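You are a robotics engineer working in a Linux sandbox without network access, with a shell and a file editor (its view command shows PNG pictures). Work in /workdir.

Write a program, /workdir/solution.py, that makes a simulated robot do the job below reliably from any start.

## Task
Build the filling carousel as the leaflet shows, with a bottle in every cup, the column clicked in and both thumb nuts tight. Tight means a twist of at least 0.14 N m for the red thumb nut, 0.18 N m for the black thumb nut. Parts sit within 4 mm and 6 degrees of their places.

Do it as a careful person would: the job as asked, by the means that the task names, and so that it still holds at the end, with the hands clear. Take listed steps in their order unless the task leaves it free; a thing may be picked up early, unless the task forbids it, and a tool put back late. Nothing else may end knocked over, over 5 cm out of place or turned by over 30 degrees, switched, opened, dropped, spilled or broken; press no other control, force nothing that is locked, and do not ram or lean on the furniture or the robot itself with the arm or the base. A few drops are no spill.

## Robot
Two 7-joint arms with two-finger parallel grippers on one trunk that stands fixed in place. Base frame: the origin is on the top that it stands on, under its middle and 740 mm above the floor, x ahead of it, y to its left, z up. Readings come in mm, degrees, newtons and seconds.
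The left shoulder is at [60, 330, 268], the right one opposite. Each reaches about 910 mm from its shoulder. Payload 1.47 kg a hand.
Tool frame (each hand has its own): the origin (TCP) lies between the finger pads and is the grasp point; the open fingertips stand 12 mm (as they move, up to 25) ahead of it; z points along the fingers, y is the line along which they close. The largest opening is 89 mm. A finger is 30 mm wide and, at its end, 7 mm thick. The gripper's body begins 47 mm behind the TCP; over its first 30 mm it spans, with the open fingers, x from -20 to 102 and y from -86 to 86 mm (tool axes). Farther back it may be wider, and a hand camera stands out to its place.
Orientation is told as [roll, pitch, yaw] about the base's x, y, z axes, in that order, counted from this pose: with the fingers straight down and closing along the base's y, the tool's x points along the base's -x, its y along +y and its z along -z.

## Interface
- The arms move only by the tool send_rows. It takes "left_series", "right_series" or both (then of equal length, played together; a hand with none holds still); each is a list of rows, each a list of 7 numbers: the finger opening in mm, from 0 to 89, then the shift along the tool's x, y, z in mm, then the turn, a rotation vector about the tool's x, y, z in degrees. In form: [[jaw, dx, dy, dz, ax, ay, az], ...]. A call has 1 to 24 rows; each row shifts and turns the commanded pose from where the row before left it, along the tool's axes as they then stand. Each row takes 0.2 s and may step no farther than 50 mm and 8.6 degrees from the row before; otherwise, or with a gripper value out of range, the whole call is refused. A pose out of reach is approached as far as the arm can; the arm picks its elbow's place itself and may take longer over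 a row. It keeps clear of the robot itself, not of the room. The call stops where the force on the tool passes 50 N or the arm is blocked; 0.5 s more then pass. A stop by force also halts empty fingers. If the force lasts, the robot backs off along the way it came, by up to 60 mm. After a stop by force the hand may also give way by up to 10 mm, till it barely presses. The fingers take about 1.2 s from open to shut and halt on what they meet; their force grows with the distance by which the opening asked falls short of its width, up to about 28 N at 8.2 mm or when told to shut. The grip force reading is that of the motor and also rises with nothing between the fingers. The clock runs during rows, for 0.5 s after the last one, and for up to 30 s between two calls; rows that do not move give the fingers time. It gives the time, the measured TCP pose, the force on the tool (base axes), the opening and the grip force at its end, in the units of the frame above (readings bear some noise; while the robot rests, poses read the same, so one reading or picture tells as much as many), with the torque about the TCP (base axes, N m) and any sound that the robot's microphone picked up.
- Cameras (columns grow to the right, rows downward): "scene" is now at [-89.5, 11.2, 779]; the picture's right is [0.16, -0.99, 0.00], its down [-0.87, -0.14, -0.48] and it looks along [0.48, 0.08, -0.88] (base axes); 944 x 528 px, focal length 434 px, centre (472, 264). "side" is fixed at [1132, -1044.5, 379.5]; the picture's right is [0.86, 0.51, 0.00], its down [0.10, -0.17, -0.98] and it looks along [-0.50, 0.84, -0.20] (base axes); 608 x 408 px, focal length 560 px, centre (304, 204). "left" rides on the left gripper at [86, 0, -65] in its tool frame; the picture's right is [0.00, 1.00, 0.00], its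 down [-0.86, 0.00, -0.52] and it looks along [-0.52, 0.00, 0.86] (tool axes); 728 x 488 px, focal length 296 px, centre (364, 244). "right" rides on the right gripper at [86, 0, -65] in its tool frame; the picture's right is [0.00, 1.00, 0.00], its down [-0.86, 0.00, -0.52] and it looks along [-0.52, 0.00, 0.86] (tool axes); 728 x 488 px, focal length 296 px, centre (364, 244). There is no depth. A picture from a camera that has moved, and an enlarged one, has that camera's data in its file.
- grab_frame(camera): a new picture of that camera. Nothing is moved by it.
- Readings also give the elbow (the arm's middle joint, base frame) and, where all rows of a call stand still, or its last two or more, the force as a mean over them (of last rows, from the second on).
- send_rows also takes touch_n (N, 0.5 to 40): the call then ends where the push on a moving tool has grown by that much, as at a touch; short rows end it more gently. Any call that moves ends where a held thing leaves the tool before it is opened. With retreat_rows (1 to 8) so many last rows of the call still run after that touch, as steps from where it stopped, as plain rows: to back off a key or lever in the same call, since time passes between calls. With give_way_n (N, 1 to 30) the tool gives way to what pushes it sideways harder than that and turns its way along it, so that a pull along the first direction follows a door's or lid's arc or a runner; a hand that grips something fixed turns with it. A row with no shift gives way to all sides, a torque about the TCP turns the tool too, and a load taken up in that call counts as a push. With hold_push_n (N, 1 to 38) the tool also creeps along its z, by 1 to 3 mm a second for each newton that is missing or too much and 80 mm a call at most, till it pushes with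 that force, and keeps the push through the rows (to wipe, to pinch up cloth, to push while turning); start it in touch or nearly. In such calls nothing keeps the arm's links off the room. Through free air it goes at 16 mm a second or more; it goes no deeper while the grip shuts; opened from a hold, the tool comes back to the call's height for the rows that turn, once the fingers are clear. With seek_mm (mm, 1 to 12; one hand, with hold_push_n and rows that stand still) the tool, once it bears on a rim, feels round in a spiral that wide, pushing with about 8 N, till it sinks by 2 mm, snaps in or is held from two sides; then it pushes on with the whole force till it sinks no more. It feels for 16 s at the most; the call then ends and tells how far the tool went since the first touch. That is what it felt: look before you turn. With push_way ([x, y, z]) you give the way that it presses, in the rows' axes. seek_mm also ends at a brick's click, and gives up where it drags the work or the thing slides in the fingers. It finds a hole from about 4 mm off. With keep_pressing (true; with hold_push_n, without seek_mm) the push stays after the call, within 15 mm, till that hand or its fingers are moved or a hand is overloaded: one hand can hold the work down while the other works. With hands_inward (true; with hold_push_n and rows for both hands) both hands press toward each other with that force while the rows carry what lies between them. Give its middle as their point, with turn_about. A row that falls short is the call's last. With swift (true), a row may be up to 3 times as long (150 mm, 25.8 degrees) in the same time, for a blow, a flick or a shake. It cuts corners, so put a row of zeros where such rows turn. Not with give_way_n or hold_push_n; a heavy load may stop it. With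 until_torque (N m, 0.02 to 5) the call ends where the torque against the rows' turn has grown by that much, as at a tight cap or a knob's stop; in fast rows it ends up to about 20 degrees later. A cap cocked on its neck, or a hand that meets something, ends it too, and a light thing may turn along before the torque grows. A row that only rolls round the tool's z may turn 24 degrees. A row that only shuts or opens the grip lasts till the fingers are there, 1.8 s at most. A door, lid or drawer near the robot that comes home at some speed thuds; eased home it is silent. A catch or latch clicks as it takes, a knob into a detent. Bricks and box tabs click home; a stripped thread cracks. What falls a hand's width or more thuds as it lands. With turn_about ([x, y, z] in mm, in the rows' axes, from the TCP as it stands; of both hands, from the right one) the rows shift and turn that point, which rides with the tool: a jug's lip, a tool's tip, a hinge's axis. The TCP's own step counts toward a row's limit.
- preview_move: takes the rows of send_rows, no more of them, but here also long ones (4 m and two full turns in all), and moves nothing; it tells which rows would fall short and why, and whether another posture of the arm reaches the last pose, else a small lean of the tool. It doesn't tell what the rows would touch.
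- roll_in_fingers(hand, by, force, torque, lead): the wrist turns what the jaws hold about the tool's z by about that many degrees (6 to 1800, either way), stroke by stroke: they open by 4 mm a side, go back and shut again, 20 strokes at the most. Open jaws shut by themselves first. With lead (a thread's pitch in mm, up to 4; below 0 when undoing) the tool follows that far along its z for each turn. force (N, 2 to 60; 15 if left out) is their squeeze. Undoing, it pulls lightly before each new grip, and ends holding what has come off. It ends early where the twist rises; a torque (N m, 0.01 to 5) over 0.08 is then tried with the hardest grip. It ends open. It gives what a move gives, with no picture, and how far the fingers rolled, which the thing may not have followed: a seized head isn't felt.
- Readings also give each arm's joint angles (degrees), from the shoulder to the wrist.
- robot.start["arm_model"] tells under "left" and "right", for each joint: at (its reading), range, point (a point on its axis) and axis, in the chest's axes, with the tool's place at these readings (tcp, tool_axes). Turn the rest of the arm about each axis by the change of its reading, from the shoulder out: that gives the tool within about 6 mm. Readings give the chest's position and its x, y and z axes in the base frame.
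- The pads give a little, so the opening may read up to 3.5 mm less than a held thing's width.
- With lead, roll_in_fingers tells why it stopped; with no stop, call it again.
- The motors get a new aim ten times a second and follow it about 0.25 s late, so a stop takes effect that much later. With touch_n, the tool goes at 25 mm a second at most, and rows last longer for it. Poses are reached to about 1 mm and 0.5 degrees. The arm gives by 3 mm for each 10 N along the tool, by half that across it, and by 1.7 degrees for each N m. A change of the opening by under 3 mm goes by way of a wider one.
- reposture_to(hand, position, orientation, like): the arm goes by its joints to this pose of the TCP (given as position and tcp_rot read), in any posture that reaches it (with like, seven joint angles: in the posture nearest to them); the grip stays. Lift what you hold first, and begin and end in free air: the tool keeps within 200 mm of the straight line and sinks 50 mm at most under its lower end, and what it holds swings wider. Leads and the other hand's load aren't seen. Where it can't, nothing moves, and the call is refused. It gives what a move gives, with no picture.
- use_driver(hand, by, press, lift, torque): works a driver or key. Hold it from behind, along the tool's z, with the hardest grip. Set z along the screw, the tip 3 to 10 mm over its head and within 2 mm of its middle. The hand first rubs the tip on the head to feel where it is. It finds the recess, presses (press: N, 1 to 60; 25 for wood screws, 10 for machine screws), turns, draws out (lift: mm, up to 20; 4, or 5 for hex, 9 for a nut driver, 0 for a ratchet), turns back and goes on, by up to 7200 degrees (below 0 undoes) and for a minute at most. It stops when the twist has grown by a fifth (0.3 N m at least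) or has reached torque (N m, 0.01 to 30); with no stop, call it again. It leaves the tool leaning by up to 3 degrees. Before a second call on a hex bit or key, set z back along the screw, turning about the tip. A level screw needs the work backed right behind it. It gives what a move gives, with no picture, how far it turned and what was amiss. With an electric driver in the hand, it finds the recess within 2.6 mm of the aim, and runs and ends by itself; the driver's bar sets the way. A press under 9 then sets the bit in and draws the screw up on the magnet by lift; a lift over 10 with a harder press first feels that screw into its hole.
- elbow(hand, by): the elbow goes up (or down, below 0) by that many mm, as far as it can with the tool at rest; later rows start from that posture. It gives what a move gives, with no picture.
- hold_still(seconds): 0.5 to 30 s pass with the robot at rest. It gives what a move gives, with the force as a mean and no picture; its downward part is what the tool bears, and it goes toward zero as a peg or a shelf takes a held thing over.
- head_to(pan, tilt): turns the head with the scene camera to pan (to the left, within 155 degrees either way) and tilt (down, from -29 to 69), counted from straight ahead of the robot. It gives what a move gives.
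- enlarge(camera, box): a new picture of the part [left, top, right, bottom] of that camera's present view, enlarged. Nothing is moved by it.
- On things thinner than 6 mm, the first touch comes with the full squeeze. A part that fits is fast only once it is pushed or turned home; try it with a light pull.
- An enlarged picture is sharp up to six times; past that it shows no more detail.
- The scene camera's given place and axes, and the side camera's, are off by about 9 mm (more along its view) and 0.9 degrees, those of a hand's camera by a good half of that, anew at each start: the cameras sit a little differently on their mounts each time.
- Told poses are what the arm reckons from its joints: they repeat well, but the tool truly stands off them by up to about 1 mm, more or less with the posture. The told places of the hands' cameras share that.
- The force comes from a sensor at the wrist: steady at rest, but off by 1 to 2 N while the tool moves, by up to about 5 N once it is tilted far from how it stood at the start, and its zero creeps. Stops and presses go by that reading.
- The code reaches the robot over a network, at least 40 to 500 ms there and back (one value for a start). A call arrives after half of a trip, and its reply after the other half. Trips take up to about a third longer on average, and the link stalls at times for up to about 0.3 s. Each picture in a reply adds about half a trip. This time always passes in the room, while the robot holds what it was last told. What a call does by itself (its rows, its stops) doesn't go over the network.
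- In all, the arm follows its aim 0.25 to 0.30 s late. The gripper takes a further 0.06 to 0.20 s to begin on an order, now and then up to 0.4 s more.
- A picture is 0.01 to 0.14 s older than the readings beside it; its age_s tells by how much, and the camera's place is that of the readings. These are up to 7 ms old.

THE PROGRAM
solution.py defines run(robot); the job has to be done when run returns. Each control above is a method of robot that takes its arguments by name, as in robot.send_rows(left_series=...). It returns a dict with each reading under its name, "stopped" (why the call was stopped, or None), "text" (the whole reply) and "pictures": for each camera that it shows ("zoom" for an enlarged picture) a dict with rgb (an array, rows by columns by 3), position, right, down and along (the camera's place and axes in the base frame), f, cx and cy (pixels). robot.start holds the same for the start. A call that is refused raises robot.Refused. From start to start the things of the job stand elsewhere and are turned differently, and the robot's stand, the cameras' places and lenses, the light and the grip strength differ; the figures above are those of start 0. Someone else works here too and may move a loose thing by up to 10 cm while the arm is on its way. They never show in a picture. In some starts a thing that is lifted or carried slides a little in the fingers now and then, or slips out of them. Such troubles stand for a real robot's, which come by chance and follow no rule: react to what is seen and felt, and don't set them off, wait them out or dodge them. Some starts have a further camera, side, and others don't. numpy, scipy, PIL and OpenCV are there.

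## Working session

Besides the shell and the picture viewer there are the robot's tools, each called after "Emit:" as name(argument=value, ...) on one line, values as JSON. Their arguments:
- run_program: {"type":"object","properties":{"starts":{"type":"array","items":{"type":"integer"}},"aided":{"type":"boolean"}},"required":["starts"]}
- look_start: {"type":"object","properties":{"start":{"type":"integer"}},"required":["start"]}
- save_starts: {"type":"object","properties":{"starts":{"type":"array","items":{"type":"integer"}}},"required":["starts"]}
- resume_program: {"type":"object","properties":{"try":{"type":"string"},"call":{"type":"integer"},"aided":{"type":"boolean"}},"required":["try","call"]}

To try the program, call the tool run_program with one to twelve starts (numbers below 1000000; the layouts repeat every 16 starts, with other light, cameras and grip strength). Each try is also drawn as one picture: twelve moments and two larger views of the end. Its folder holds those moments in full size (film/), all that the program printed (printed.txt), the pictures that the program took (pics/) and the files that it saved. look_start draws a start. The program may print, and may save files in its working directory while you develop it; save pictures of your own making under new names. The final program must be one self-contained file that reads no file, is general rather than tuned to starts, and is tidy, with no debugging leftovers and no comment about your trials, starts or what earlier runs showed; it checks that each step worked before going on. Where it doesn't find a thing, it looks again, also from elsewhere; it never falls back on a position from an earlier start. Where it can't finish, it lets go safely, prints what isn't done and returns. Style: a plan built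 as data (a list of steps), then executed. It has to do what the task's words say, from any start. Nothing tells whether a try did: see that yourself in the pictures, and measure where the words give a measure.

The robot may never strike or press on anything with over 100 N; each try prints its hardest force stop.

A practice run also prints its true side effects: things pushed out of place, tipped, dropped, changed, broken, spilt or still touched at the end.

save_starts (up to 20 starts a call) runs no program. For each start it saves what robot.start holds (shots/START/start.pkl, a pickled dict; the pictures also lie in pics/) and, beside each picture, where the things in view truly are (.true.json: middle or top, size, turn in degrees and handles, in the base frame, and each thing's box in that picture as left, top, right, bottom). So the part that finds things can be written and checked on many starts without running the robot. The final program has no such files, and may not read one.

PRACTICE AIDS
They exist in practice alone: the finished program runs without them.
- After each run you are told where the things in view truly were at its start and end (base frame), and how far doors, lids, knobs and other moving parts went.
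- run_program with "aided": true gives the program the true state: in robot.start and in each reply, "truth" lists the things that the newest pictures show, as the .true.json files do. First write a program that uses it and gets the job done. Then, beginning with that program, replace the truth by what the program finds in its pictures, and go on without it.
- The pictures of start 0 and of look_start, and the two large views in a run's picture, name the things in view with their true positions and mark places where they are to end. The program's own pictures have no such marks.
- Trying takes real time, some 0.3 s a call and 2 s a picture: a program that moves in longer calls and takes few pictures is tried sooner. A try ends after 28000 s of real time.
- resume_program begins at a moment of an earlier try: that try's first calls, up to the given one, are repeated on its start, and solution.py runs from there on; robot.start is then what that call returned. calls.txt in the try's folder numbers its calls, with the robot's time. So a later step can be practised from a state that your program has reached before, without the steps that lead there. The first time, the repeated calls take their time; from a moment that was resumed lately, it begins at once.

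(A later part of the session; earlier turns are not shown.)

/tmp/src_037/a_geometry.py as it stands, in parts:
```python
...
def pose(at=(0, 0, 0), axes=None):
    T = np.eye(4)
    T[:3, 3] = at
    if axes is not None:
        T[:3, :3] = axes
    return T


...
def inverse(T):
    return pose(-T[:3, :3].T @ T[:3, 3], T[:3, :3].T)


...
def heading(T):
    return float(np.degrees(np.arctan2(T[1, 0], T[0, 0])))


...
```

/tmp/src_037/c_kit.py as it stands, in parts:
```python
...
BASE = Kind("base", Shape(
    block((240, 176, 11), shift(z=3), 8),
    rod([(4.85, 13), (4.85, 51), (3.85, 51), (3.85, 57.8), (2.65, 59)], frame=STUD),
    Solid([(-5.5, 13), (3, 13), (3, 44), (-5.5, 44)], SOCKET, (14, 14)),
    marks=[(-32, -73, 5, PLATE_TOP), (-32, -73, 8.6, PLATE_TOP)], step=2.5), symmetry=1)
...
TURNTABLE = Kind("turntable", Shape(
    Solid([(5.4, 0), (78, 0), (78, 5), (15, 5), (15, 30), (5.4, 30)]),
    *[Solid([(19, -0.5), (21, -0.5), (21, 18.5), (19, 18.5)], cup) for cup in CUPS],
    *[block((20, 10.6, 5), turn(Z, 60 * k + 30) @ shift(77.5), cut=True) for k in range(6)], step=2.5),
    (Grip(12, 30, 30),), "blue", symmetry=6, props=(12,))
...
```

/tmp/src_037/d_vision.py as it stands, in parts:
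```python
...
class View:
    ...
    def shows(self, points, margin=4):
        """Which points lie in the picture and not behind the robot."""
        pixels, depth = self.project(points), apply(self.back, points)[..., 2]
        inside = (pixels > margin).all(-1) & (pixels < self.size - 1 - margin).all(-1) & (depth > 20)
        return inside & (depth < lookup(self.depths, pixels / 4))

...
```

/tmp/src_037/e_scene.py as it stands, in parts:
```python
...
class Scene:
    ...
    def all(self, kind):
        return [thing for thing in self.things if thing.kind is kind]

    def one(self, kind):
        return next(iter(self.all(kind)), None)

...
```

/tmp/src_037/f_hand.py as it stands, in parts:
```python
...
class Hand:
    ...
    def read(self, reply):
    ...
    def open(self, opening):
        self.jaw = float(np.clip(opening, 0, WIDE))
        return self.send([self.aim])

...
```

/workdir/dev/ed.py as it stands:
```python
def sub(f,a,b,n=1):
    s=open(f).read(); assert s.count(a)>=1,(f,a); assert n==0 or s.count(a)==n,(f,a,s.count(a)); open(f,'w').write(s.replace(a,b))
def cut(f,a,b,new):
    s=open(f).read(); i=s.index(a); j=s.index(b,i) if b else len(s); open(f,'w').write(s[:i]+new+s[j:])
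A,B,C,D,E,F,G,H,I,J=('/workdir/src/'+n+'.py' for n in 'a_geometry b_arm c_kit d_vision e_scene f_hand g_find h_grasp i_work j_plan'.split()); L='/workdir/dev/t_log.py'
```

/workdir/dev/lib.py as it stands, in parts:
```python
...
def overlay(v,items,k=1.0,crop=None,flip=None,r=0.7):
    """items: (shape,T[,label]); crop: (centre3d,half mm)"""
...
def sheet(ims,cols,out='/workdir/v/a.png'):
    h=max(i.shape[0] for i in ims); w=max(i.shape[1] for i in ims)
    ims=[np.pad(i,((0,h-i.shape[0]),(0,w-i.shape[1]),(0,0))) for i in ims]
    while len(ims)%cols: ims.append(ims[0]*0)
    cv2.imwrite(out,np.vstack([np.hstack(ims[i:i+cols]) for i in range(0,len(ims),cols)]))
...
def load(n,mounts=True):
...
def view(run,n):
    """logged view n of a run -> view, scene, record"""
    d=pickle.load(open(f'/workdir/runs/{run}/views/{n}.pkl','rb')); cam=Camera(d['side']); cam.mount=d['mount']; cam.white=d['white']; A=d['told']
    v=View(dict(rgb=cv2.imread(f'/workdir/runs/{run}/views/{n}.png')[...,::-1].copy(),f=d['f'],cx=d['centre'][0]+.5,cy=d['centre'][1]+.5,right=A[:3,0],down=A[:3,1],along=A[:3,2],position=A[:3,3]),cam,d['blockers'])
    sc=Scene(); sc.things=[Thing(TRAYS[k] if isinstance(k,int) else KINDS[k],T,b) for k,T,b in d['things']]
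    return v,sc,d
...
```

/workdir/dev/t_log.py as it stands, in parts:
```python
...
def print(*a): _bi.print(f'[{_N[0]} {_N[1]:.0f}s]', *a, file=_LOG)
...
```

```bash
cd /workdir; cat src/h_grasp.py src/i_work.py
```

```text
# ---------------------------------------------------------------- choosing a grasp

PAD_HALF, PAD_LENGTH = 13.0, 32.0
STEEPEST = 68.0


@dataclass(eq=False)
class Family:
    """Tool poses in a part's frame that differ only by a shift, each with a cost for how poorly it holds."""
    grip: Grip
    tools: np.ndarray
    costs: np.ndarray


@dataclass(eq=False)
class Grasp:
    """tool: the tool's pose in the part's frame. posture: that in which the arm comes up to the part."""
    grip: Grip
    tool: np.ndarray
    cost: float
    posture: np.ndarray


@lru_cache(maxsize=None)
def family(kind, grip, azimuth, lean):
    """The ways to lay the pads on a grip from this direction without meeting the rest of the part."""
    length, tip = grip.high - grip.low, fingertip(grip.width)
    frame = shift(grip.x) @ turn(Z, azimuth)
    facing = turn(Y, lean) @ pose(axes=DOWN) @ shift(z=-tip)
    heights = np.arange(grip.low - 12.5, grip.high + 13, 1.5 if length < 30 else 5)
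    tools = np.array([frame @ shift(x, 0, z) @ facing for x in np.arange(-20, 21, 4) for z in heights])
    backs = np.linalg.inv(tools)
    line = placed_all(backs, np.c_[apply(frame, np.outer(np.linspace(grip.low, grip.high, 41), Z)), np.zeros(41)]).reshape(len(tools), 41, 4)
    held = (np.abs(line[..., 0]) < PAD_HALF) & (line[..., 2] < tip) & (line[..., 2] > tip - PAD_LENGTH)
    overlap, full = held.mean(1) * length, min(length, 22)
    centre = (line * held[..., None]).sum(1) / (held.sum(1)[:, None] + 1e-9)
    weight = np.linalg.norm(np.cross(backs[:, :3] @ np.r_[kind.shape.middle, 1] - centre[:, :3], backs[:, :3, 2]), axis=1)
    costs = (6 * np.maximum(1 - overlap / full, 0) + 0.1 * np.abs(centre[:, 0]) + 0.03 * weight + 0.03 * (tip - centre[:, 2])
             + 0.03 * np.abs(np.sin(np.radians(lean))) * np.linalg.norm(backs[:, :3] @ np.r_[kind.shape.middle, 1] - centre[:, :3], axis=1)
             + kind.rank(grip))
    keep = np.flatnonzero(overlap >= 0.45 * full)
    rows = placed_all(tools[keep], np.vstack([hand_balls(round(grip.width + 2 * k)) for k in (2, PLAY + 1)]))
    room = (kind.shape.distance(rows[:, :3]) - rows[:, 3]).reshape(len(keep), -1).min(1) if len(keep) else np.zeros(0)
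    costs[keep] += 2 * np.maximum(1.5 - room, 0)
    keep = keep[room > 0.5]
    return Family(grip, tools[keep], costs[keep])


def directions(kind, step):
    for grip in kind.grips:
        period = 360 / (kind.symmetry or 360)
        for azimuth in np.arange(0, period, 360 / (grip.sides or 24)):
            for lean in np.arange(-180, 180, step):
                yield grip, float(azimuth + grip.phase), float(lean)


def slant_cost(parts, tool):
    """For each pose of the part, a cost for how far from straight down the tool then points."""
    _, roll, down = -(parts @ tool)[:, 2, :3].T
    slant = np.degrees(np.arccos(np.clip(down, -1, 1)))
    return np.where((slant < STEEPEST) & (np.abs(roll) < 0.5), (slant / 20) ** 1.5 + 3 * np.abs(roll), np.inf)


def padded_hand(opening):
    """The hand with a margin round all but its fingers."""
    rows = hand_balls(round(opening))
    return rows + np.outer(rows[:, 3] > 8, (0, 0, 0, 3))


def least_room(scene, thing, tools, rows, wanted):
    """The room of these balls at each of the wanted tool poses, the thing aside; 0 for the other poses."""
    room = np.zeros(len(tools))
    if wanted.any():
        room[wanted] = scene.room(placed_all(tools[wanted], rows), [thing]).reshape(wanted.sum(), -1).min(1)
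    return room


def crowding(scene, thing, parts, group):
    """For each pose of the part and each tool pose, a cost for how slanted the hand is and how little room it has."""
    slants = slant_cost(parts, group.tools[0])
    closing = [padded_hand(opening)[::3] for opening in np.arange(group.grip.width, group.grip.opening, 15)]
    rows = np.vstack([*closing, padded_hand(group.grip.opening)])
    costs = np.full((len(parts), len(group.tools)), np.inf)
    for k in np.flatnonzero(np.isfinite(slants)):
        tools = parts[k] @ group.tools
        berth = post_room(tools, group.grip.opening)
        coarse = least_room(scene, thing, tools, BODY_BALLS, berth > -4)
        room = least_room(scene, thing, tools, rows, coarse > 3)
        cost = slants[k] + 2.5 / np.maximum(room, 0.6) + 10 / np.maximum(coarse, 3) + np.maximum(10 - berth, 0)
        costs[k] = np.where(room > 0.6, cost, np.inf)
    return costs


def stand_off(thing, T):
    """How far the tool has to go back from T for the fingertips to be well clear of the part."""
    return float(fingertip(20) - apply(inverse(T) @ thing.pose, thing.kind.shape.skin)[:, 2].min().clip(-20, 20) + 14)


def fetch_poses(thing, T):
    """From where the hand looks, from where it closes in, where it grips, and where it lifts the part to."""
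    near = backed(T, stand_off(thing, T))
    if by_a_post(T):
        return [backed(near, 8), near, T, backed(near, 8)]
    return [backed(near, 45), near, T, raised(T, 40)]


def set_poses(T, rise):
    """From where the hand lowers the part, where it lets go, and where it backs off to."""
    return [raised(T, rise + 25), T, backed(T, 60)]


def postures_for(hand, thing, opening, poses):
    """A few postures at the first of the poses from which the arm can go through the others."""
    if hand.tool_room(chain(poses[0], poses[1:], 8, 8), hand_balls(round(opening)), [thing]).min() > 0.5:
        yield from itertools.islice(hand.postures(poses[0], opening, poses[1:]), 3)


def fetch_posture(hand, thing, grip, T):
    """A posture that the arm can get into, and from which it can fetch the part at the tool pose T; or None."""
    for q in postures_for(hand, thing, grip.opening, fetch_poses(thing, T)):
        if not hand.may_take(T, grip.opening):
            break
        if hand.swing_way(q, grip.opening):
            return q
    return None


def can_set(hand, thing, grip, T, rise):
    return next(postures_for(hand, thing, grip.width + 2 * PLAY, set_poses(T, rise)), None) is not None


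def pose_costs(hand, thing, parts, group):
    """The crowding, and more where the hand has to turn far, has been before in this step, or has met something."""
    tools = parts @ group.tools[len(group.tools) // 2]

    def times(poses):
        return sum((np.einsum("nij,ij->n", tools[:, :3, :3], T[:3, :3]) > 2.8)
                   & (np.linalg.norm(tools[:, :3, 3] - T[:3, 3], axis=1) < 60) for T in poses)

    costs = 0.3 * (1 - tools[:, :3, 0] @ hand.at[:3, 0]) + 2.5 * times(hand.tried)
    return crowding(hand.scene, thing, parts, group) + np.where(times(hand.barred) > 1, np.inf, costs)[:, None]


def choose_grasp(hand, thing, ends, rise, suits=lambda grip, tools: True, step=15.0, known=None):
    """The best grasp with which this hand can take the thing and lower it by rise into one of the ends, or None.

    suits tells of a grip and tool poses in the part's frame which of them will do. Ways of approach are tried step degrees apart.
    known keeps what was learnt about taking the thing, for calls that differ in their ends alone.
    """
    kind, ends, known = thing.kind, np.reshape(ends, (-1, 4, 4)), {} if known is None else known
    level = np.eye(4) if kind.symmetry else turn(Z, np.degrees(np.arctan2(thing.pose[2, 1], thing.pose[2, 0])))
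    starts = np.array([thing.pose @ level @ T for T in kind.turns(step)])
    ranked = []
    for grip, azimuth, lean in directions(kind, step):
        tool = turn(Z, azimuth) @ turn(Y, lean) @ pose(axes=DOWN)
        least = slant_cost(starts, tool).min() + slant_cost(ends, tool).min(initial=np.inf) + kind.rank(grip)
        if np.isfinite(least) and suits(grip, tool):
            ranked.append((least, (grip, azimuth, lean)))
    best = None
    for least, direction in sorted(ranked, key=lambda entry: entry[0]):
        if best and least + 3 >= best.cost:
            break
        group = family(kind, *direction)
        keep = np.broadcast_to(suits(group.grip, group.tools), group.costs.shape)
        if keep.any():
            group = Family(group.grip, group.tools[keep], group.costs[keep])
            if (hand, direction) not in known:
                known[hand, direction] = pose_costs(hand, thing, starts, group)
            best = best_of_family(hand, thing, group, starts, known[hand, direction], ends, rise, best)
    return best


def best_of_family(hand, thing, group, starts, takes, ends, rise, best):
    """The cheapest grasp of the group that the arm can do, if it beats the best; starts that it cannot do are struck from takes."""
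    leaves = None
    posture = lru_cache(maxsize=None)(lambda i, k: fetch_posture(hand, thing, group.grip, starts[i] @ group.tools[k]))
    while True:
        total = group.costs + takes.min(0) + (0 if leaves is None else leaves.min(0))
        k = total.argmin()
        i = takes[:, k].argmin()
        if total[k] >= (best.cost if best else np.inf):
            return best
        if posture(i, k) is None:
            takes[i] = np.inf
        elif leaves is None:
            leaves = pose_costs(hand, thing, ends, group)
        elif can_set(hand, thing, group.grip, ends[leaves[:, k].argmin()] @ group.tools[k], rise):
            return Grasp(group.grip, inverse(thing.pose) @ starts[i] @ group.tools[k], total[k], posture(i, k))
        else:
            leaves[leaves[:, k].argmin()] = np.inf


def jaw_azimuth(tool):
    """From which side of the part's axis a tool with this pose in the part's frame comes."""
    return float(np.degrees(np.arctan2(-tool[0, 1], tool[1, 1])))


def choose_end(hand, ends, rise):
    """The one of the ends into which the hand can best lower what it holds, or None."""
    ends, tool = np.reshape(ends, (-1, 4, 4)), inverse(hand.hold)
    if not hand.load.kind.symmetry:
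        ends = ends @ turn(Z, -jaw_azimuth(tool))
    costs = pose_costs(hand, hand.load, ends, Family(hand.grip, tool[None], np.zeros(1)))[:, 0]
    for k in np.argsort(costs)[:np.isfinite(costs).sum()]:
        if can_set(hand, hand.load, hand.grip, ends[k] @ tool, rise):
            return ends[k]
    return None


def free_spots(hand, thing):
    """A few flat and open spots that are handy for this hand and near the thing."""
    scene, radius = hand.scene, thing.kind.shape.radius
    spots = scene.floor(grid((340, -480), (580, 480), 12))
    rings = [apply(turn(Z, a), reach * X) for a in range(0, 360, 30) for reach in (radius / 2, radius + 8)]
    flat = np.all([(np.abs(scene.floor(spots + ring)[:, 2] - spots[:, 2]) < 1) & (scene.point_room(spots + ring + 3 * Z, [thing]) > 2.5)
                   for ring in rings], axis=0)
    room = np.min([scene.point_room(spots + ring + 45 * Z, [thing]) for ring in rings], axis=0)
    costs = 0.02 * np.linalg.norm(spots - thing.middle, axis=1) + 0.03 * np.linalg.norm(spots - (450, 230 * hand.sign, 0), axis=1) - room / 2
    costs[~flat | (spots[:, 2] > 5)] = np.inf
    for _ in range(2):
        if np.isfinite(costs.min()):
            best = spots[costs.argmin()]
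            costs[np.linalg.norm(spots - best, axis=1) < 70] = np.inf
            yield best


def rest_ends(hand, thing, rest):
    """The poses in which a part can take this rest at a free spot."""
    spins = [T for T in thing.kind.turns()[::1 if thing.kind.symmetry else 12] if abs(rest[2, 2]) < 0.99 or T[0, 0] > 0.99]
    return [shift(*spot) @ turn(Z, yaw) @ rest @ spin for spot in free_spots(hand, thing) for yaw in range(0, 360, 30) for spin in spins]


# ---------------------------------------------------------------- taking a part

def close_look(hand, thing, T=None):
    shape = thing.kind.shape
    return hand.look(hand.box_round(apply(thing.pose if T is None else T, shape.middle), shape.radius + 8))


def track(scene, thing, views):
    """Refits a loose part to views that were just taken."""
    kind, hidden = thing.kind, scene.hider(thing)
    starts = [thing.pose, *(shift(*offset) @ thing.pose for offset in 3 * RIM[::3] if len(views) == 1)]
    poses = [settle(scene, views, kind, T, hidden, spread=(4, 4, 2, 3, 3, 4), reaches=(6, 3, 1.5, 0.8)) for T in starts]
    T = max(poses, key=lambda T: likeness(views, kind, T, hidden)[0] - 0.005 * kind.shape.stray(thing.pose, T))
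    score, seen = likeness(views[-1:], kind, T, hidden)
    if score < LIKELY and seen > 0.3:
        raise Lost(f"the {kind.name} is not where it was", thing)
    thing.pose = T


def widest_opening(hand, thing, grip, poses):
    """An opening with as much play round the part as its neighbours allow."""
    def room(play):
        way = np.array(chain(poses[0], poses[1:], 4, 8))
        rows = placed_all(inverse(thing.pose) @ way, hand_balls(round(grip.width + 2 * play)))
        own = thing.kind.shape.distance(rows[:, :3]) - rows[:, 3]
        return min(hand.scene.room(placed_all(way, padded_hand(grip.width + 2 * play)), [thing]).min(), own.min())

    enough = min(room(PLAY) - 0.3, 2.5)
    return grip.width + 2 * next((play for play in (10, 7, 5) if room(play) >= enough and not by_a_post(poses[-1])), grip.play)


def pick(hand, thing, grasp):
    def poses():
        return fetch_poses(thing, thing.pose @ grasp.tool)

    name, width, planned = thing.kind.name, grasp.grip.width, thing.pose
    opening = widest_opening(hand, thing, grasp.grip, poses()[1:3])
    hand.tried.append(poses()[2])
    hand.open(opening)
    hand.travel(poses()[0], poses()[1:], grasp.posture)
    views = [close_look(hand, thing)]
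    track(hand.scene, thing, views)
    if thing.kind.shape.stray(planned, thing.pose) > 7:
        raise Trouble(f"the {name} lies otherwise than it seemed")
    hand.check_reach(*poses()[1:])
    hand.go(poses()[1])
    views.append(close_look(hand, thing))
    track(hand.scene, thing, views)
    near, T, up = poses()[1:]
    hand.go(near)
    hand.move(T, touch_n=7)
    arrived = gap(hand.at, T) < 2.5
    if arrived:
        hand.open(0)
    if not arrived or not -3.6 - grasp.grip.give < hand.width - width < 2.5:
        hand.barred.append(T)
        hand.open(opening)
        hand.move(backed(hand.aim, gap(near, hand.aim) + 20))
        raise Lost(f"the fingers did not {'get' if arrived else 'reach'} the {name}", thing)
    hand.load, hand.hold, hand.grip = thing, inverse(grasp.tool), grasp.grip
    if grasp.grip.give and hand.width < width - grasp.grip.give / 2:
        hand.hold, hand.grip = hand.hold @ turn(Z, wrap(jaw_azimuth(grasp.tool), 90)), thing.kind.grips[0]
    if hand.move(between(T, up, 8 / gap(T, up)), touch_n=12)["stopped"]:
        hand.move(T)
        let_go(hand, thing)
        raise Trouble(f"the {name} is held fast")
    hand.go(up, step=20)


# ---------------------------------------------------------------- setting a part

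TIP_ROOM = 4.0  # between the fingertips and what a nut is screwed onto


@dataclass(eq=False)
class Step:
    """seat: the part's pose on the thing onto which it goes. rise: how far above the seat it is still free.
    drop: how far above the seat it is let go. twist: the least torque for a nut. part: set once the step is done."""
    action: Callable
< truncated lines 314-340 >
...hing.pose
        T = fit(views, kind.shape, start, (leeway, 0.2, leeway, 0.3, 1.5 * leeway, spin), hidden, (5, 2.5, 1.2, 0.6), pads)
        return likeness(views, kind, T, hidden)[0], T

    score, T = fitted(0.25)
    still = kind.shape.stray(thing.pose, T) < 1.5
    if score < SURE or not still:
        others = [fitted(2.5, *slide) for slide in itertools.product((-6, 0, 6), (-5, 0, 5, 10), (-10, 0, 10))]
        score, T = max([(score + 0.06 * still, T), *others], key=lambda pair: pair[0])
    if score < 0.8 * LIKELY:
        raise Trouble(f"the {kind.name} does not sit in the fingers as it should")
    slid = kind.shape.stray(thing.pose, T)
    thing.pose, hand.hold = T, inverse(hand.at) @ T
    return slid


def check_base(hand, onto):
    """Measures the base, with all that is built on it, and the part that is to take the next one."""
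    scene, base = hand.scene, hand.scene.one(BASE)
    views, hidden = [hand.look()], scene.hider(base)
    T = fit(views, BASE.shape, base.pose, (3, 3, 0, 0, 0, 1), hidden, (5, 2.5, 1.2))
    score, seen = agreement(views, BASE.shape, T, hidden)
    if score < LIKELY and seen > 0.3:
        raise Lost("the base is not where it was", base)
    if views[0].frame[2, 2] < -0.6 and score > LIKELY:
        hand.base = blended(base.pose, T, BASE.shape, 5, 0.35)
        scene.move_base(hand.base)
    if onto is not base:
        views, shape, hidden = [close_look(hand, onto)], onto.kind.shape, scene.hider(onto)
        T = fit(views, shape, onto.pose, (1, 1, 0, 0, 0, 2), hidden, (3, 1.5, 0.7))
        if agreement(views, shape, T, hidden)[0] > LIKELY:
            onto.pose = blended(onto.pose, T, shape, 3, 0.6)


def seek(hand, push):
    """Feels round for the hole while pressing straight down."""
    down = -Z @ hand.at[:3, :3]
    reply = hand.send([hand.aim] * 6, hold_push_n=push, seek_mm=4, push_way=down.tolist())
    hand.aim = hand.at
    hand.feel_load()
    return reply


def sink(hand, T):
    """Lowers the part by touch to just past the tool pose T; gives how far above T it came to rest."""
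    hand.move(raised(hand.aim, T[2, 3] - 3.5 - hand.aim[2, 3]), touch_n=6)
    return hand.at[2, 3] - T[2, 3]


def insert(hand, step, T):
    """Lowers the part onto its seat, feeling for the way in wherever it bears on a rim."""
    home = min(0.45 * step.rise, 5)
    for _ in range(4):
        before = hand.at[2, 3]
        if sink(hand, T) < home:
            return
        seek(hand, 10)
        if hand.at[2, 3] > before - 1.5:
            break
    raise Trouble(f"the {step.kind.name} does not go down onto its seat")


def lock(hand, step, T):
    """Dips the pin into the nearest notch, draws the turntable by it over the hole, and inserts it."""
    scene, turntable, shape = hand.scene, hand.scene.one(TURNTABLE), TURNTABLE.shape
    views, hidden, stud = [hand.look()], scene.hider(turntable), scene.one(BASE).pose @ STUD
    poses = [fit(views, shape, turntable.pose @ turn(Z, yaw), (0.5, 0.5, 0, 0, 0, 8), hidden, (8, 5, 2.5, 1)) for yaw in range(-30, 30, 10)]
    turntable.pose = max(poses, key=lambda T: agreement(views, shape, T, hidden)[0])
    askew = wrap(heading(inverse(stud) @ turntable.pose), 60)
    if abs(askew) > 1:
        arc = [stud @ turn(Z, yaw) @ inverse(stud) @ T for yaw in np.linspace(askew, 0, int(abs(askew) / 6) + 2)]
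        hand.go(raised(arc[0], step.rise + 4), step=20)
        insert(hand, step, raised(arc[0], 15.5))
        hand.go(*(raised(U, 13) for U in arc[1:]), step=3, swing=2)
    insert(hand, step, T)
    turntable.pose = stud @ shift(z=turntable.pose[2, 3])


def press(hand, push):
    hand.move(raised(hand.aim, -push / 2), touch_n=push)


def click(hand, step, T):
    """Pushes the column down till it is heard to snap in, or else holds against a light pull."""
    hand.heard = ""
    insert(hand, step, T)
    for push in (12, 24, 36):
        if "snap" in hand.heard:
            return
        press(hand, push)
    holds = hand.move(raised(hand.aim, 10), step=0.5, touch_n=4)["stopped"]
    press(hand, 24)
    if not holds:
        raise Trouble("the column does not click in")


def roll(hand, turns, **options):
    """Rolls a nut on, or off for turns below 0; gives why that stopped early, if it did."""
    reply = hand.call("roll_in_fingers", by=360 * turns, lead=PITCH if turns > 0 else -PITCH, **options)
    hand.jaw = hand.width
    return reply["stopped"]


def screw(hand, step, T):
    """Runs the nut down its thread and pulls it tight; takes it off again where that fails."""
    if sink(hand, T) > step.rise + 1.5:
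        seek(hand, 8)
    if hand.at[2, 3] - T[2, 3] > step.rise + 1.5:
        raise Trouble(f"the {step.kind.name} does not find its thread")
    thing, hand.load = hand.load, None
    thing.pose = T @ hand.hold
    roll(hand, 2, torque=1.2 * step.twist)
    lift = thing.pose[2, 3] + TIP_ROOM + fingertip(hand.grip.width) - T[2, 3]
    hand.go(raised(hand.aim, lift))
    T, hand.hold = raised(T, lift), shift(z=lift) @ hand.hold
    for _ in range(6):
        stopped, above = roll(hand, 5, torque=1.2 * step.twist), hand.at[2, 3] - T[2, 3]
        if stopped and above > 3:
            break
        if above < -1.5:
            hand.go(raised(hand.aim, -above))
        if stopped and tighten(hand, step.twist):
            return
    for _ in range(4):
        roll(hand, -5, force=28)
        if hand.width < hand.grip.width + 2:
            hand.load, hand.jaw = thing, 0.0
            break
    raise Trouble(f"the {step.kind.name} does not come tight")


def tighten(hand, twist):
    """Turns the nut on with the hardest grip; gives whether the wrist felt well more than the twist.

    It ends with a push, which keeps what the nut sits on clicked in.
    """
    if not hand.joints.trace(hand.q, chain(hand.aim, [hand.aim @ turn(Z, 50)], 20, 8)):
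        hand.go(hand.aim @ turn(Z, -60))
    rest, most, opening = hand.moment[2], 0.0, hand.jaw
    hand.open(0)
    for _ in range(16):
        hand.move(hand.aim @ turn(Z, 2.5))
        most = max(most, hand.moment[2] - rest)
        if most > max(1.3 * twist, twist + 0.07):
            break
    press(hand, 12)
    hand.open(opening)
    hand.aim = hand.at
    return most > 1.15 * twist


def let_go(hand, thing):
    hand.load = None
    hand.open(max(hand.jaw, hand.grip.width + 2 * PLAY))
    hand.aim = hand.at
    hand.go(backed(hand.aim, stand_off(thing, hand.at) + 20), step=20)


def seat_poses(scene, step):
    seat = raised(scene.one(step.onto).pose @ step.seat, step.drop)
    return [seat @ T for T in step.kind.turns()]


def place(hand, step):
    """Takes the held part to its seat, does the step's action, lets go and looks whether it sits."""
    scene, thing, onto = hand.scene, hand.load, hand.scene.one(step.onto)
    scene.move_base(hand.base)
    end = choose_end(hand, seat_poses(scene, step), step.rise) if step.suits(hand.grip, inverse(hand.hold)) else None
    if end is None:
        put_down(hand)
        raise Trouble(f"the {step.kind.name} could not be set as it was held")
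    seat = inverse(onto.pose) @ end
    above, *then = set_poses(end @ inverse(hand.hold), step.rise)
    hand.tried.append(then[0])
    hand.travel(above, then)
    if check_hold(hand) > 4 or not step.suits(hand.grip, inverse(hand.hold)):
        raise Trouble(f"the {thing.kind.name} has slid in the fingers")
    check_base(hand, onto)
    T = onto.pose @ seat @ inverse(hand.hold)
    hand.check_reach(*set_poses(T, step.rise))
    hand.go(raised(T, step.rise + 25))
    hand.go(raised(T, step.rise + 4), step=20)
    step.action(hand, step, T)
    thing.pose = onto.pose @ step.seat
    let_go(hand, thing)
    if not sits(scene, thing, [close_look(hand, thing)]):
        check_seat(hand, thing)
    thing.built, step.part = True, thing


def sits(scene, thing, views):
    """Whether the views bear out that the part is where it belongs."""
    kind, hidden = thing.kind, scene.hider(thing)
    T = fit(views, kind.shape, thing.pose, (0.5, 0.5, 0.25, 0.7, 0.7, 2), hidden, (4, 2, 1, 0.6))
    return likeness(views, kind, T, hidden)[0] > LIKELY and near_enough(kind, thing.pose, T, 2.5, 1.5, 3)


def near_enough(kind, A, B, aside, above, tilt):
    off = apply(B - A, kind.shape.middle)
    return np.linalg.norm(off[:2]) < aside and abs(off[2]) < above and angle(A[:3, 2], B[:3, 2]) < tilt


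def check_seat(hand, thing):
    """Looks at a doubtful part from all sides."""
    kind, hidden = thing.kind, hand.scene.hider(thing)
    views = views_round(hand, thing.middle, kind.shape.radius + 25, max(200, 370 - thing.middle[2]))
    if not views or sits(hand.scene, thing, views):
        return
    poses = [fit(views, kind.shape, raised(thing.pose, up), (3, 3, 4, 6, 6, 6), hidden, (8, 5, 2.5, 1.2, 0.6)) for up in (0, 6, 12, 18)]
    T = max(poses, key=lambda T: likeness(views, kind, T, hidden)[0])
    score, seen = likeness(views, kind, T, hidden)
    if score < 0.8 * LIKELY and seen > 0.8:
        raise Lost(f"the {kind.name} is not on its seat", thing)
    if score > LIKELY and not near_enough(kind, thing.pose, T, 6, 3.5, 5):
        thing.pose = T
        raise Trouble(f"the {kind.name} sits askew")


def put_down(hand, rests=None):
    """Sets what the hand holds on a free spot, in the first of the rests that the hold allows."""
    thing = hand.load
    ends = (choose_end(hand, rest_ends(hand, thing, rest), 10) for rest in rests or thing.kind.landings())
    end = next((end for end in ends if end is not None), None)
    if end is None:
        raise Trouble(f"there is no spot for the {thing.kind.name}")
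    above, *then = set_poses(end @ inverse(hand.hold), 10)
    hand.travel(above, then)
    with suppress(Trouble):
        check_hold(hand)
    T = end @ inverse(hand.hold)
    hand.go(raised(T, 22))
    hand.move(raised(T, -6), touch_n=3)
    thing.pose = hand.at @ hand.hold
    let_go(hand, thing)
    track(hand.scene, thing, [close_look(hand, thing)])


# ---------------------------------------------------------------- one step

def next_part(scene, hands, kind):
    """The loose part of this kind that has the most room round it; it is searched for where none is known."""
    for _ in range(2):
        if not scene.loose(kind):
            look_everywhere(scene, hands)
    if not scene.loose(kind):
        raise Trouble(f"the {kind.name} was not found")
    return max(scene.loose(kind), key=lambda thing: thing.middle[0])


def in_turn(hands, thing):
    """Each hand, the nearer first, with the other one out of the way."""
    for hand in sorted(hands, key=lambda hand: -hand.sign * thing.middle[1]):
        hand.other.park()
        yield hand


def take(scene, hands, step, thing):
    """Picks the part up in a grasp that can set it; gives the hand, or None where there is no such grasp."""
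    for hand in in_turn(hands, thing):
        grasp = choose_grasp(hand, thing, seat_poses(scene, step), step.rise, step.suits)
        if grasp:
            pick(hand, thing, grasp)
            return hand
    return None


def move_aside(hands, thing):
    """Takes the part to an open spot and sets it there as upright as one grasp allows."""
    known = {}
    for rest in thing.kind.landings():
        for hand in in_turn(hands, thing):
            grasp = choose_grasp(hand, thing, rest_ends(hand, thing, rest), 10, step=5, known=known)
            if grasp:
                pick(hand, thing, grasp)
                return put_down(hand, [rest])
    raise Lost(f"neither hand can take the {thing.kind.name}", thing)


def back_off(hand):
    """Takes the hand up out of whatever it was doing."""
    if not hand.load and hand.jaw < hand.width + 3:
        hand.open(hand.width + 8)
    hand.aim = hand.at
    if hand.load:
        hand.move(raised(hand.at, max(min(175 - (hand.at @ hand.hold)[2, 3], 120), 0) if near_base(hand) else 0), step=15)
    else:
        hand.move(backed(hand.at, 40), step=20)


def near_base(hand):
    return np.linalg.norm((hand.at[:3, 3] - hand.scene.one(BASE).middle)[:2]) < 130


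def recover(scene, hands, trouble):
    """Brings the hands into the open, and finds what was lost."""
    for hand in hands:
        if not hand.parked():
            back_off(hand)
    if isinstance(trouble, Lost) and trouble.thing.kind is BASE:
        find_base_again(scene, max(hands, key=lambda hand: hand.load is not None))
    elif isinstance(trouble, Lost) and trouble.thing in scene.things:
        scene.things.remove(trouble.thing)
        look_round(scene, hands, trouble.thing.middle)


def carry_out(scene, hands, step):
    """Does one step, trying again in other ways where something goes wrong."""
    troubles, said, with_this_hold = [], [], 0
    for hand in hands:
        hand.tried, hand.barred = [], []
    for _ in range(16):
        try:
            while troubles:
                recover(scene, hands, troubles.pop())
            hand = next((hand for hand in hands if hand.load), None)
            if hand and with_this_hold >= 3:
                put_down(hand)
                continue
            if not hand:
                thing, with_this_hold = next_part(scene, hands, step.kind), 0
                hand = take(scene, hands, step, thing)
                if not hand:
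                    move_aside(hands, thing)
                    continue
            with_this_hold += 1
            return place(hand, step)
        except Trouble as trouble:
            print(f"{step.kind.name}: {trouble}")
            troubles.append(trouble)
            said.append(str(trouble))
            if said.count(said[-1]) > 5:
                break
    raise Trouble(f"the {step.kind.name} could not be built in")


def inspect(scene, hands, plan):
    """Looks over the whole carousel and reopens the steps whose parts have left their seats."""
    hand, base = max(hands, key=lambda hand: not hand.parked()), scene.one(BASE)
    views = views_round(hand, apply(base.pose, (10, 0, 90)), 135, 350)
    scene.move_base(fit(views, BASE.shape, base.pose, (3, 3, 0, 0, 0, 1), scene.hider(base), (5, 2.5, 1.2)) if views else base.pose)
    for step in plan:
        thing = step.part
        shows = agreement(views, step.kind.shape, thing.pose, scene.hider(thing))[1] > 1
        if shows and not sits(scene, thing, views):
            try:
                check_seat(hand, thing)
            except Trouble as trouble:
                print(f"{step.kind.name}: {trouble}")
                thing.built, step.part = False, None
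                recover(scene, hands, trouble)


def leave(hands):
    """Sets down what is still held and takes the hands away."""
    for hand in sorted(hands, key=Hand.parked):
        with suppress(Trouble):
            if hand.load:
                back_off(hand)
                put_down(hand)
        with suppress(Trouble):
            if hand.load:
                hand.move(raised(hand.at, -hand.at[2, 3]), touch_n=3)
                let_go(hand, hand.load)
        with suppress(Trouble):
            hand.park()
```

```bash
cd /workdir; grep -n "" runs/042_start46/log.txt | awk -F'[][ ]' '$2>=478 && $2<=541' | cut -c1-170 | head -70; cat > /tmp/in.py <<'EOF'
exec(open('/workdir/dev/lib.py').read())
run='042_start46'
ns=sorted(int(os.path.basename(f)[:-4]) for f in glob.glob(f'/workdir/runs/{run}/views/*.pkl'))
for n in ns:
    if 470<n<545:
        v,sc,d=view(run,n); print(n,d['side'],v.eye.round(),round(v.f),sc.one(BASE).pose[:3,3].round(1),round(heading(sc.one(BASE).pose),2),sc.one(TURNTABLE).pose[:3,3].round(1))
EOF
OMP_NUM_THREADS=1 python3 /tmp/in.py
```

```text
188:[479 977s]      send l touch=12 |  | F [0.2 0.4 0.1] w 13.9 at [349.8 332.6  47.5]
189:[482 982s]      hold lid [ 0.5  0.6  0.3 -0.2  0.1  0. ] w 13.9  g [0. 0. 1.] 0.75 0.65
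190:[484 982s]      base [-0.1  0.1  0. ] onto [-0.1 -0.2  0.   0.  -0.   0. ]
191:[488 987s]      send l touch=6 |  | F [-1.   0.8  4.9] w 13.9 at [512.8  30.6 205.5]
192:[488 987s]      sink -0.5
193:[492 991s]      sits lid [-0.1 -0.3  0.2  1.6  0.  -0.1] 0.83 1.00 
194:[501 1008s]      sits turntable [-0.5 -1.2 -0.1 -0.4 -0.1 -0.4] 0.58 2.20 
195:[501 1008s]  DOUBT red thumb nut [ 0.2 -2.6 -0.1  0.5 -0.3 -0.2] 0.81 3.00 
196:[504 1017s]   SWERVE left [  43.    7.    0.  104.   -0.   70. -137.] [  37.    7.    6.  104.   -1.   70. -136.]
197:[511 1028s]  DOUBT red thumb nut [ 0.1 -2.7 -0.   0.5  0.1 -0.2] 0.66 2.90 
198:[511 1028s]  DOUBT index pin [-0.  -3.4  0.1  1.1 -0.1 -0.2] 0.83 2.75 
199:[517 1048s]      sits index pin [ 0.5 -2.2  0.   1.3  0.1  0.1] 0.58 1.37 
200:[517 1048s]      sits bottle [-0.1 -1.  -0.3  0.1 -0.1 -0.2] 0.71 2.53 
201:[517 1048s]      sits bottle [-0.1 -2.2 -0.5  1.2 -0.2 -0.3] 0.67 3.19 
202:[517 1048s]  DOUBT bottle [-0.2 -3.5 -0.   0.4  0.5  0.1] 0.55 3.62 
203:[519 1055s]   SWERVE left [  62.    4.  -14.  107.    1.   69. -133.] [  57.    4.   -9.  108.    0.   69. -132.]
204:[526 1066s]  DOUBT bottle [ 0.1 -3.9  0.6  0.9 -0.  -0.7] 0.59 3.74 
205:[526 1066s] bottle: the bottle sits askew
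206:[528 1070s]  DOUBT bottle [-0.9 -1.3 -0.1 -0.1  1.  -0.2] 0.36 2.75 
207:[537 1090s]  DOUBT bottle [-0.2 -2.3  0.2  0.4 -0.6  0.6] 0.32 3.43 
208:[537 1090s] bottle: the bottle sits askew
209:[539 1094s]      sits bottle [ 0.1 -2.5  0.2  1.8 -0.4  0.1] 0.49 3.25 
210:[539 1094s]      sits bottle [ 0.  -2.4 -0.4  0.5  0.1  1.2] 0.71 3.30 
211:[539 1094s]      sits spacer tube [0.3 2.  0.  0.9 0.4 2.1] 0.67 1.14 
212:[539 1094s]      sits funnel arm [-0.   1.5  0.6 -0.4 -0.1  0. ] 0.65 1.58 
213:[539 1094s]      sits black thumb nut [-0.1  2.2  0.4 -0.1  0.2 -0.3] 0.86 3.83 
214:[539 1094s]      sits lid [-0.  -2.1  0.3  1.1  0.2  1.1] 0.75 3.65 
215:[540 1098s]   SWERVE left [ 69.  -3. -64. 105.   2.  85.  10.] [ 64.  -3. -60. 105.   2.  85.  10.]
216:[541 1101s] == bottle [504. -74.  63.] t1 right cost 7.3 w19.2 slant 1 tip [ 5.  10.5 67.1] 10cpu
472 left [353. 241. 174.] 945 [511.2  10.1  -0. ] 84.95 [508.7 -21.8  19. ]
475 left [352. 242. 129.] 734 [511.2  10.1  -0. ] 84.95 [508.7 -21.8  19. ]
482 left [506. -60. 300.] 577 [511.2  10.1  -0. ] 84.93 [508.7 -21.7  19. ]
483 left [506. -59. 300.] 296 [511.2  10.1  -0. ] 84.93 [508.7 -21.7  19. ]
484 left [506. -59. 300.] 850 [511.1  10.2  -0. ] 84.89 [508.6 -21.1  19. ]
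492 left [507. -60. 315.] 831 [511.1  10.2  -0. ] 84.89 [508.6 -21.1  19. ]
495 left [327.  17. 386.] 631 [511.1  10.2  -0. ] 84.89 [508.6 -21.1  19. ]
497 left [ 515. -165.  386.] 631 [511.1  10.2  -0. ] 84.89 [508.6 -21.1  19. ]
499 left [696.  22. 386.] 629 [511.1  10.2  -0. ] 84.89 [508.6 -21.1  19. ]
501 left [509. 204. 386.] 629 [511.1  10.2  -0. ] 84.89 [508.6 -21.1  19. ]
505 left [344. -22. 322.] 1185 [511.4  12.2  -0. ] 84.77 [509.  -17.8  19. ]
507 left [ 512. -183.  321.] 1185 [511.4  12.2  -0. ] 84.77 [509.  -17.8  19. ]
509 left [673. -15. 321.] 1185 [511.4  12.2  -0. ] 84.77 [509.  -17.8  19. ]
511 left [505. 147. 322.] 1185 [511.4  12.2  -0. ] 84.77 [509.  -17.8  19. ]
514 left [400. -27. 317.] 1185 [511.4  12.2  -0. ] 84.77 [509.  -17.8  19. ]
517 left [578. 158. 316.] 1185 [511.4  12.2  -0. ] 84.77 [509.  -17.8  19. ]
520 left [300. -42. 322.] 1037 [511.4  12.2  -0. ] 84.77 [509.  -17.8  19. ]
522 left [ 464. -200.  322.] 1037 [511.4  12.2  -0. ] 84.77 [509.  -17.8  19. ]
524 left [623. -35. 323.] 1040 [511.4  12.2  -0. ] 84.77 [509.  -17.8  19. ]
526 left [458. 123. 323.] 1037 [511.4  12.2  -0. ] 84.77 [509.  -17.8  19. ]
531 left [342. -70. 322.] 1040 [511.4  12.2  -0. ] 84.77 [509.  -17.8  19. ]
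533 left [ 508. -229.  322.] 1040 [511.4  12.2  -0. ] 84.77 [509.  -17.8  19. ]
535 left [666. -63. 321.] 1032 [511.4  12.2  -0. ] 84.77 [509.  -17.8  19. ]
537 left [501.  96. 321.] 1037 [511.4  12.2  -0. ] 84.77 [509.  -17.8  19. ]
544 right [442. -28. 254.] 880 [511.4  12.2  -0. ] 84.77 [509.  -17.8  19. ]
```

```bash
cd /workdir; sed -n 1,108p src/a_geometry.py; grep -n "def blended" -A8 src/i_work.py; sed -n 8,40p src/i_work.py; cat > /tmp/in.py <<'EOF'
exec(open('/workdir/dev/lib.py').read())
for run in('042_start46','042_start33','042_start43'):
  ns=sorted(int(os.path.basename(f)[:-4]) for f in glob.glob(f'/workdir/runs/{run}/views/*.pkl'))
  out=[]
  for n in ns[30::12]+ns[-1:]:
    d=pickle.load(open(f'/workdir/runs/{run}/views/{n}.pkl','rb'))
    out.append((n,'%.0e'%max(np.abs(T[:3,:3]@T[:3,:3].T-np.eye(3)).max() for k,T,b in d['things'])))
  print(run,out)
EOF
OMP_NUM_THREADS=1 python3 /tmp/in.py
```

```text
import copy
import itertools
from collections.abc import Callable
from contextlib import suppress
from dataclasses import dataclass
from functools import cached_property, lru_cache

import cv2
import numpy as np
from scipy.spatial.distance import cdist
from scipy.spatial.transform import Rotation

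X, Y, Z = np.eye(3)


# ---------------------------------------------------------------- poses (4 x 4, mm and degrees)

def pose(at=(0, 0, 0), axes=None):
    T = np.eye(4)
    T[:3, 3] = at
    if axes is not None:
        T[:3, :3] = axes
    return T


def shift(x=0.0, y=0.0, z=0.0):
    return pose((x, y, z))


def raised(T, by):
    return shift(z=by) @ T


def backed(T, by):
    return T @ shift(z=-by)


def turn(axis, degrees):
    return pose(axes=cv2.Rodrigues(np.radians(degrees) * np.asarray(axis, float))[0])


def inverse(T):
    return pose(-T[:3, :3].T @ T[:3, 3], T[:3, :3].T)


def apply(T, points):
    return np.asarray(points, float) @ T[:3, :3].T + T[:3, 3]


def unit(v):
    return v / np.maximum(np.linalg.norm(v, axis=-1, keepdims=True), 1e-9)


def rotation_vector(axes):
    return Rotation.from_matrix(axes).as_rotvec(degrees=True)


def nudge(T, step):
    """T moved by a shift and a rotation vector, both along its own axes."""
    return T @ pose(step[:3], turn(step[3:6], 1)[:3, :3])


def difference(A, B):
    """The step with which nudge takes A to B."""
    D = inverse(A) @ B
    return np.r_[D[:3, 3], rotation_vector(D[:3, :3])]


def gap(A, B):
    return float(np.linalg.norm(A[:3, 3] - B[:3, 3]))


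def angle(u, v):
    return float(np.degrees(np.arccos(np.clip(unit(u) @ unit(v), -1, 1))))


def heading(T):
    return float(np.degrees(np.arctan2(T[1, 0], T[0, 0])))


def wrap(degrees, period=360.0):
    return (degrees + period / 2) % period - period / 2


def least_turn(u, v):
    """The least turn that takes the direction u to v."""
    return turn(unit(np.cross(u, v)), angle(u, v))


def between(A, B, share):
    return nudge(A, difference(A, B) * share)


def chain(start, goals, step, swing):
    """Poses along straight lines through the goals, at most step mm and swing degrees apart."""
    poses = []
    for A, B in zip([start, *goals], goals):
        whole = difference(A, B)
        n = max(1, int(np.ceil(max(np.linalg.norm(whole[:3]) / step, np.linalg.norm(whole[3:]) / swing))))
        poses += [nudge(A, whole * k / n) for k in range(1, n + 1)]
    return poses


# ---------------------------------------------------------------- shapes

AXIS = -500.0
CELL, MARGIN = 0.2, 12.0

96:def blended(old, new, shape, noise, share):
97-    """A new measurement, drawn toward the old one where the two differ by no more than noise."""
98-    return new if shape.stray(old, new) > noise else between(old, new, share)
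99-
100-
101-def check_hold(hand):
102-    """Measures how the part sits in the fingers; gives how far it has slid."""
103-    thing, kind, hidden = hand.load, hand.load.kind, hand.scene.hider(hand.load)
104-    views, pads = [close_look(hand, thing, hand.at @ hand.hold)], hand.at @ shift(z=15)


def track(scene, thing, views):
    """Refits a loose part to views that were just taken."""
    kind, hidden = thing.kind, scene.hider(thing)
    starts = [thing.pose, *(shift(*offset) @ thing.pose for offset in 3 * RIM[::3] if len(views) == 1)]
    poses = [settle(scene, views, kind, T, hidden, spread=(4, 4, 2, 3, 3, 4), reaches=(6, 3, 1.5, 0.8)) for T in starts]
    T = max(poses, key=lambda T: likeness(views, kind, T, hidden)[0] - 0.005 * kind.shape.stray(thing.pose, T))
    score, seen = likeness(views[-1:], kind, T, hidden)
    if score < LIKELY and seen > 0.3:
        raise Lost(f"the {kind.name} is not where it was", thing)
    thing.pose = T


def widest_opening(hand, thing, grip, poses):
    """An opening with as much play round the part as its neighbours allow."""
    def room(play):
        way = np.array(chain(poses[0], poses[1:], 4, 8))
        rows = placed_all(inverse(thing.pose) @ way, hand_balls(round(grip.width + 2 * play)))
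        own = thing.kind.shape.distance(rows[:, :3]) - rows[:, 3]
        return min(hand.scene.room(placed_all(way, padded_hand(grip.width + 2 * play)), [thing]).min(), own.min())

    enough = min(room(PLAY) - 0.3, 2.5)
    return grip.width + 2 * next((play for play in (10, 7, 5) if room(play) >= enough and not by_a_post(poses[-1])), grip.play)


def pick(hand, thing, grasp):
    def poses():
        return fetch_poses(thing, thing.pose @ grasp.tool)

    name, width, planned = thing.kind.name, grasp.grip.width, thing.pose
    opening = widest_opening(hand, thing, grasp.grip, poses()[1:3])
    hand.tried.append(poses()[2])
042_start46 [(70, '1e-15'), (137, '2e-13'), (186, '7e-12'), (231, '3e-10'), (280, '1e-08'), (336, '5e-07'), (385, '2e-05'), (449, '8e-04'), (495, '4e-02'), (524, '1e-01'), (577, '9e-01'), (636, '9e-01'), (678, '9e-01'), (727, '9e-01'), (784, '9e-01'), (805, '9e-01')]
042_start33 [(69, '1e-15'), (108, '9e-15'), (173, '1e-13'), (227, '6e-12'), (271, '3e-10'), (316, '1e-08'), (373, '3e-07'), (427, '7e-06'), (482, '3e-04'), (509, '5e-04'), (558, '2e-02'), (590, '7e-02'), (601, '7e-02')]
042_start43 [(70, '9e-16'), (131, '2e-14'), (178, '7e-13'), (222, '3e-11'), (267, '2e-09'), (324, '2e-08'), (373, '8e-07'), (434, '3e-05'), (482, '2e-03'), (488, '2e-03')]
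```

```bash
cd /workdir; python3 - <<'EOF'
exec(open('/workdir/dev/ed.py').read())
sub(A,'''def inverse(T):
    return pose(-T[:3, :3].T @ T[:3, 3], T[:3, :3].T)
''','''def inverse(T):
    return np.linalg.inv(T)
''')
sub(H,'np.linalg.inv(tools)','inverse(tools)')
EOF
grep -n "\.T\b" src/*.py | grep -v "mean\|normals\|rates" | cut -c1-170 | head -30
cat > /tmp/in.py <<'EOF'
exec(open('/workdir/dev/lib.py').read())
run='042_start33'
ns=sorted(int(os.path.basename(f)[:-4]) for f in glob.glob(f'/workdir/runs/{run}/views/*.pkl'))
ims=[]; p=np.array([530,280,25.])
for n in ns:
    if n>485: break
    v,sc,d=view(run,n)
    if v.shows(np.array([[548,294,33.],[507,292,24]]),margin=15).all():
        im=overlay(v,[],crop=(p,110,200)); cv2.putText(im,str(n),(3,14),0,0.5,(0,255,255),1); ims.append(im)
print(len(ims)); sheet(ims[-24:],6)
EOF
OMP_NUM_THREADS=1 python3 /tmp/in.py; grep "==" runs/042_start33/log.txt | cut -c1-120
```

```text
src/a_geometry.py:47:    return np.asarray(points, float) @ T[:3, :3].T + T[:3, 3]
src/a_geometry.py:130:        return apply(self.frame, list(itertools.product(*self.box.T)))
src/a_geometry.py:164:        return apply(self.frame, np.vstack(points) + z * Z), np.vstack(tangents) @ self.frame[:3, :3].T
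src/a_geometry.py:189:            r, z = (a + (b - a) * ((np.arange(n) + 0.5) / n)[:, None]).T
src/b_arm.py:22:        chest = pose(start["chest position"], np.array(start["chest axes"]).T)
src/b_arm.py:24:        self.low, self.high = np.array(model["range"], float).T
src/b_arm.py:26:        self.axes = unit(np.array(model["axis"], float) @ chest[:3, :3].T)
src/b_arm.py:42:        return np.vstack([np.einsum("nij,nj->in", self.cross_of(axes), (T[:3, 3] - points) / 300), axes.T])
src/b_arm.py:49:            twist = cv2.Rodrigues(goal[:3, :3] @ T[:3, :3].T)[0].ravel()
src/b_arm.py:54:            step = np.degrees(J.T @ np.linalg.solve(J @ J.T + 1e-3 * np.eye(6), error))
src/d_vision.py:26:        left, _, right = np.linalg.svd(np.array([picture["right"], picture["down"], picture["along"]]).T)
src/d_vision.py:98:        return cv2.cvtColor(rgb.astype(np.float32), cv2.COLOR_RGB2HSV)[0].T
src/d_vision.py:221:    local = (apply(view.back @ T, points).astype(np.float32).T[:, None]
src/d_vision.py:222:             + (spots @ view.back[:3, :3].T).astype(np.float32).T[:, :, None])
src/f_hand.py:10:CAMERA = pose((86, 0, -65), np.array([[0, 1, 0], [-0.8566, 0, -0.516], [-0.516, 0, 0.8566]]).T)
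src/f_hand.py:225:        whole = rotation_vector(goal[:3, :3] @ start[:3, :3].T)
src/h_grasp.py:61:    _, roll, down = -(parts @ tool)[:, 2, :3].T
26
[55 80s] == thrust ring [ 389. -454.   16.] t0 right cost 2.8 w40 slant 0 tip [ 0.  -0.  -0.5] 1cpu
[77 134s] == turntable [ 530. -422.   26.] t0 right cost 2.4 w30 slant 0 tip [-0.  0. 16.] 0cpu
[108 176s] == turntable [ 505. -285.   34.] t6 right cost 2.9 w30 slant 6 tip [-0. -0. 16.] 0cpu
[132 215s] == red thumb nut [ 199. -331.    8.] t0 right None 0cpu
[134 222s] == red thumb nut [ 199. -331.    8.] t0 left None 1cpu
[141 232s] == red thumb nut [ 199. -331.    8.] t0 right cost 7.5 w27.3 slant 20 tip [-7.8  1.6  8.5] 35cpu
[160 282s] == red thumb nut [ 400. -289.   12.] t0 right cost 3.5 w27.3 slant 0 tip [ 0.  -0.   2.5] 0cpu
[189 467s] == index pin [ 563. -120.   22.] t0 right cost 3.6 w16 slant 0 tip [ 3.  11.6 24. ] 3cpu
[213 498s] == bottle [607. 190.  40.] t0 left cost 1.3 w19.2 slant 0 tip [ 0.  0. 67.] 1cpu
[235 521s] == bottle [488. 422.  40.] t0 left cost 1.4 w19.2 slant 0 tip [-0. -0. 67.] 1cpu
[257 547s] == bottle [392. 170.  44.] t0 left cost 1.3 w19.2 slant 0 tip [-0.  0. 67.] 1cpu
[279 572s] == bottle [331. 124.  44.] t0 left cost 1.4 w19.2 slant 0 tip [-0.  0. 67.] 1cpu
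[301 597s] == bottle [294. 251.  44.] t0 left cost 1.4 w19.2 slant 0 tip [-0.  0. 67.] 1cpu
[326 626s] == bottle [135. 228.  40.] t0 left cost 3.8 w19.2 slant 15 tip [ 0.  0. 67.] 1cpu
[355 659s] == column [ 314. -376.   22.] t90 right cost 9.2 w16 slant 45 tip [ 4.  -0.  62.5] 0cpu
[361 670s] == column [ 314. -379.   15.] t90 right cost 13.8 w16 slant 30 tip [  0.   -0.  117.5] 2cpu
[367 680s] == column [ 314. -378.   22.] t90 right cost 10.2 w16 slant 30 tip [  4.   -0.  117.5] 2cpu
[388 706s] == spacer tube [573. -61.  35.] t0 right cost 4.2 w24 slant 0 tip [12.  -0.  47.5] 1cpu
[414 740s] == funnel arm [540. 207.  26.] t0 left cost 2.8 w25.6 slant 0 tip [-0. -0. 14.] 0cpu
[440 770s] == black thumb nut [ 542. -176.    8.] t0 right cost 3.5 w27.3 slant 0 tip [ 0. -0.  4.] 1cpu
[473 965s] == funnel [548. 294.  33.] t0 left cost 0.9 w51.3 slant 0 tip [ 0.  -0.  47.5] 2cpu
[492 988s] == funnel [507. 292.  24.] t76 left cost 7.6 w51.3 slant 31 tip [ 4.  0. 49.] 1cpu
[518 1027s] == strainer [373. 369.   9.] t0 left cost 3.3 w52 slant 0 tip [-0. -0.  7.] 2cpu
[543 1056s] == lid [469. 280.  16.] t0 left cost 1.8 w14 slant 0 tip [ 0. -0. 11.] 1cpu
```

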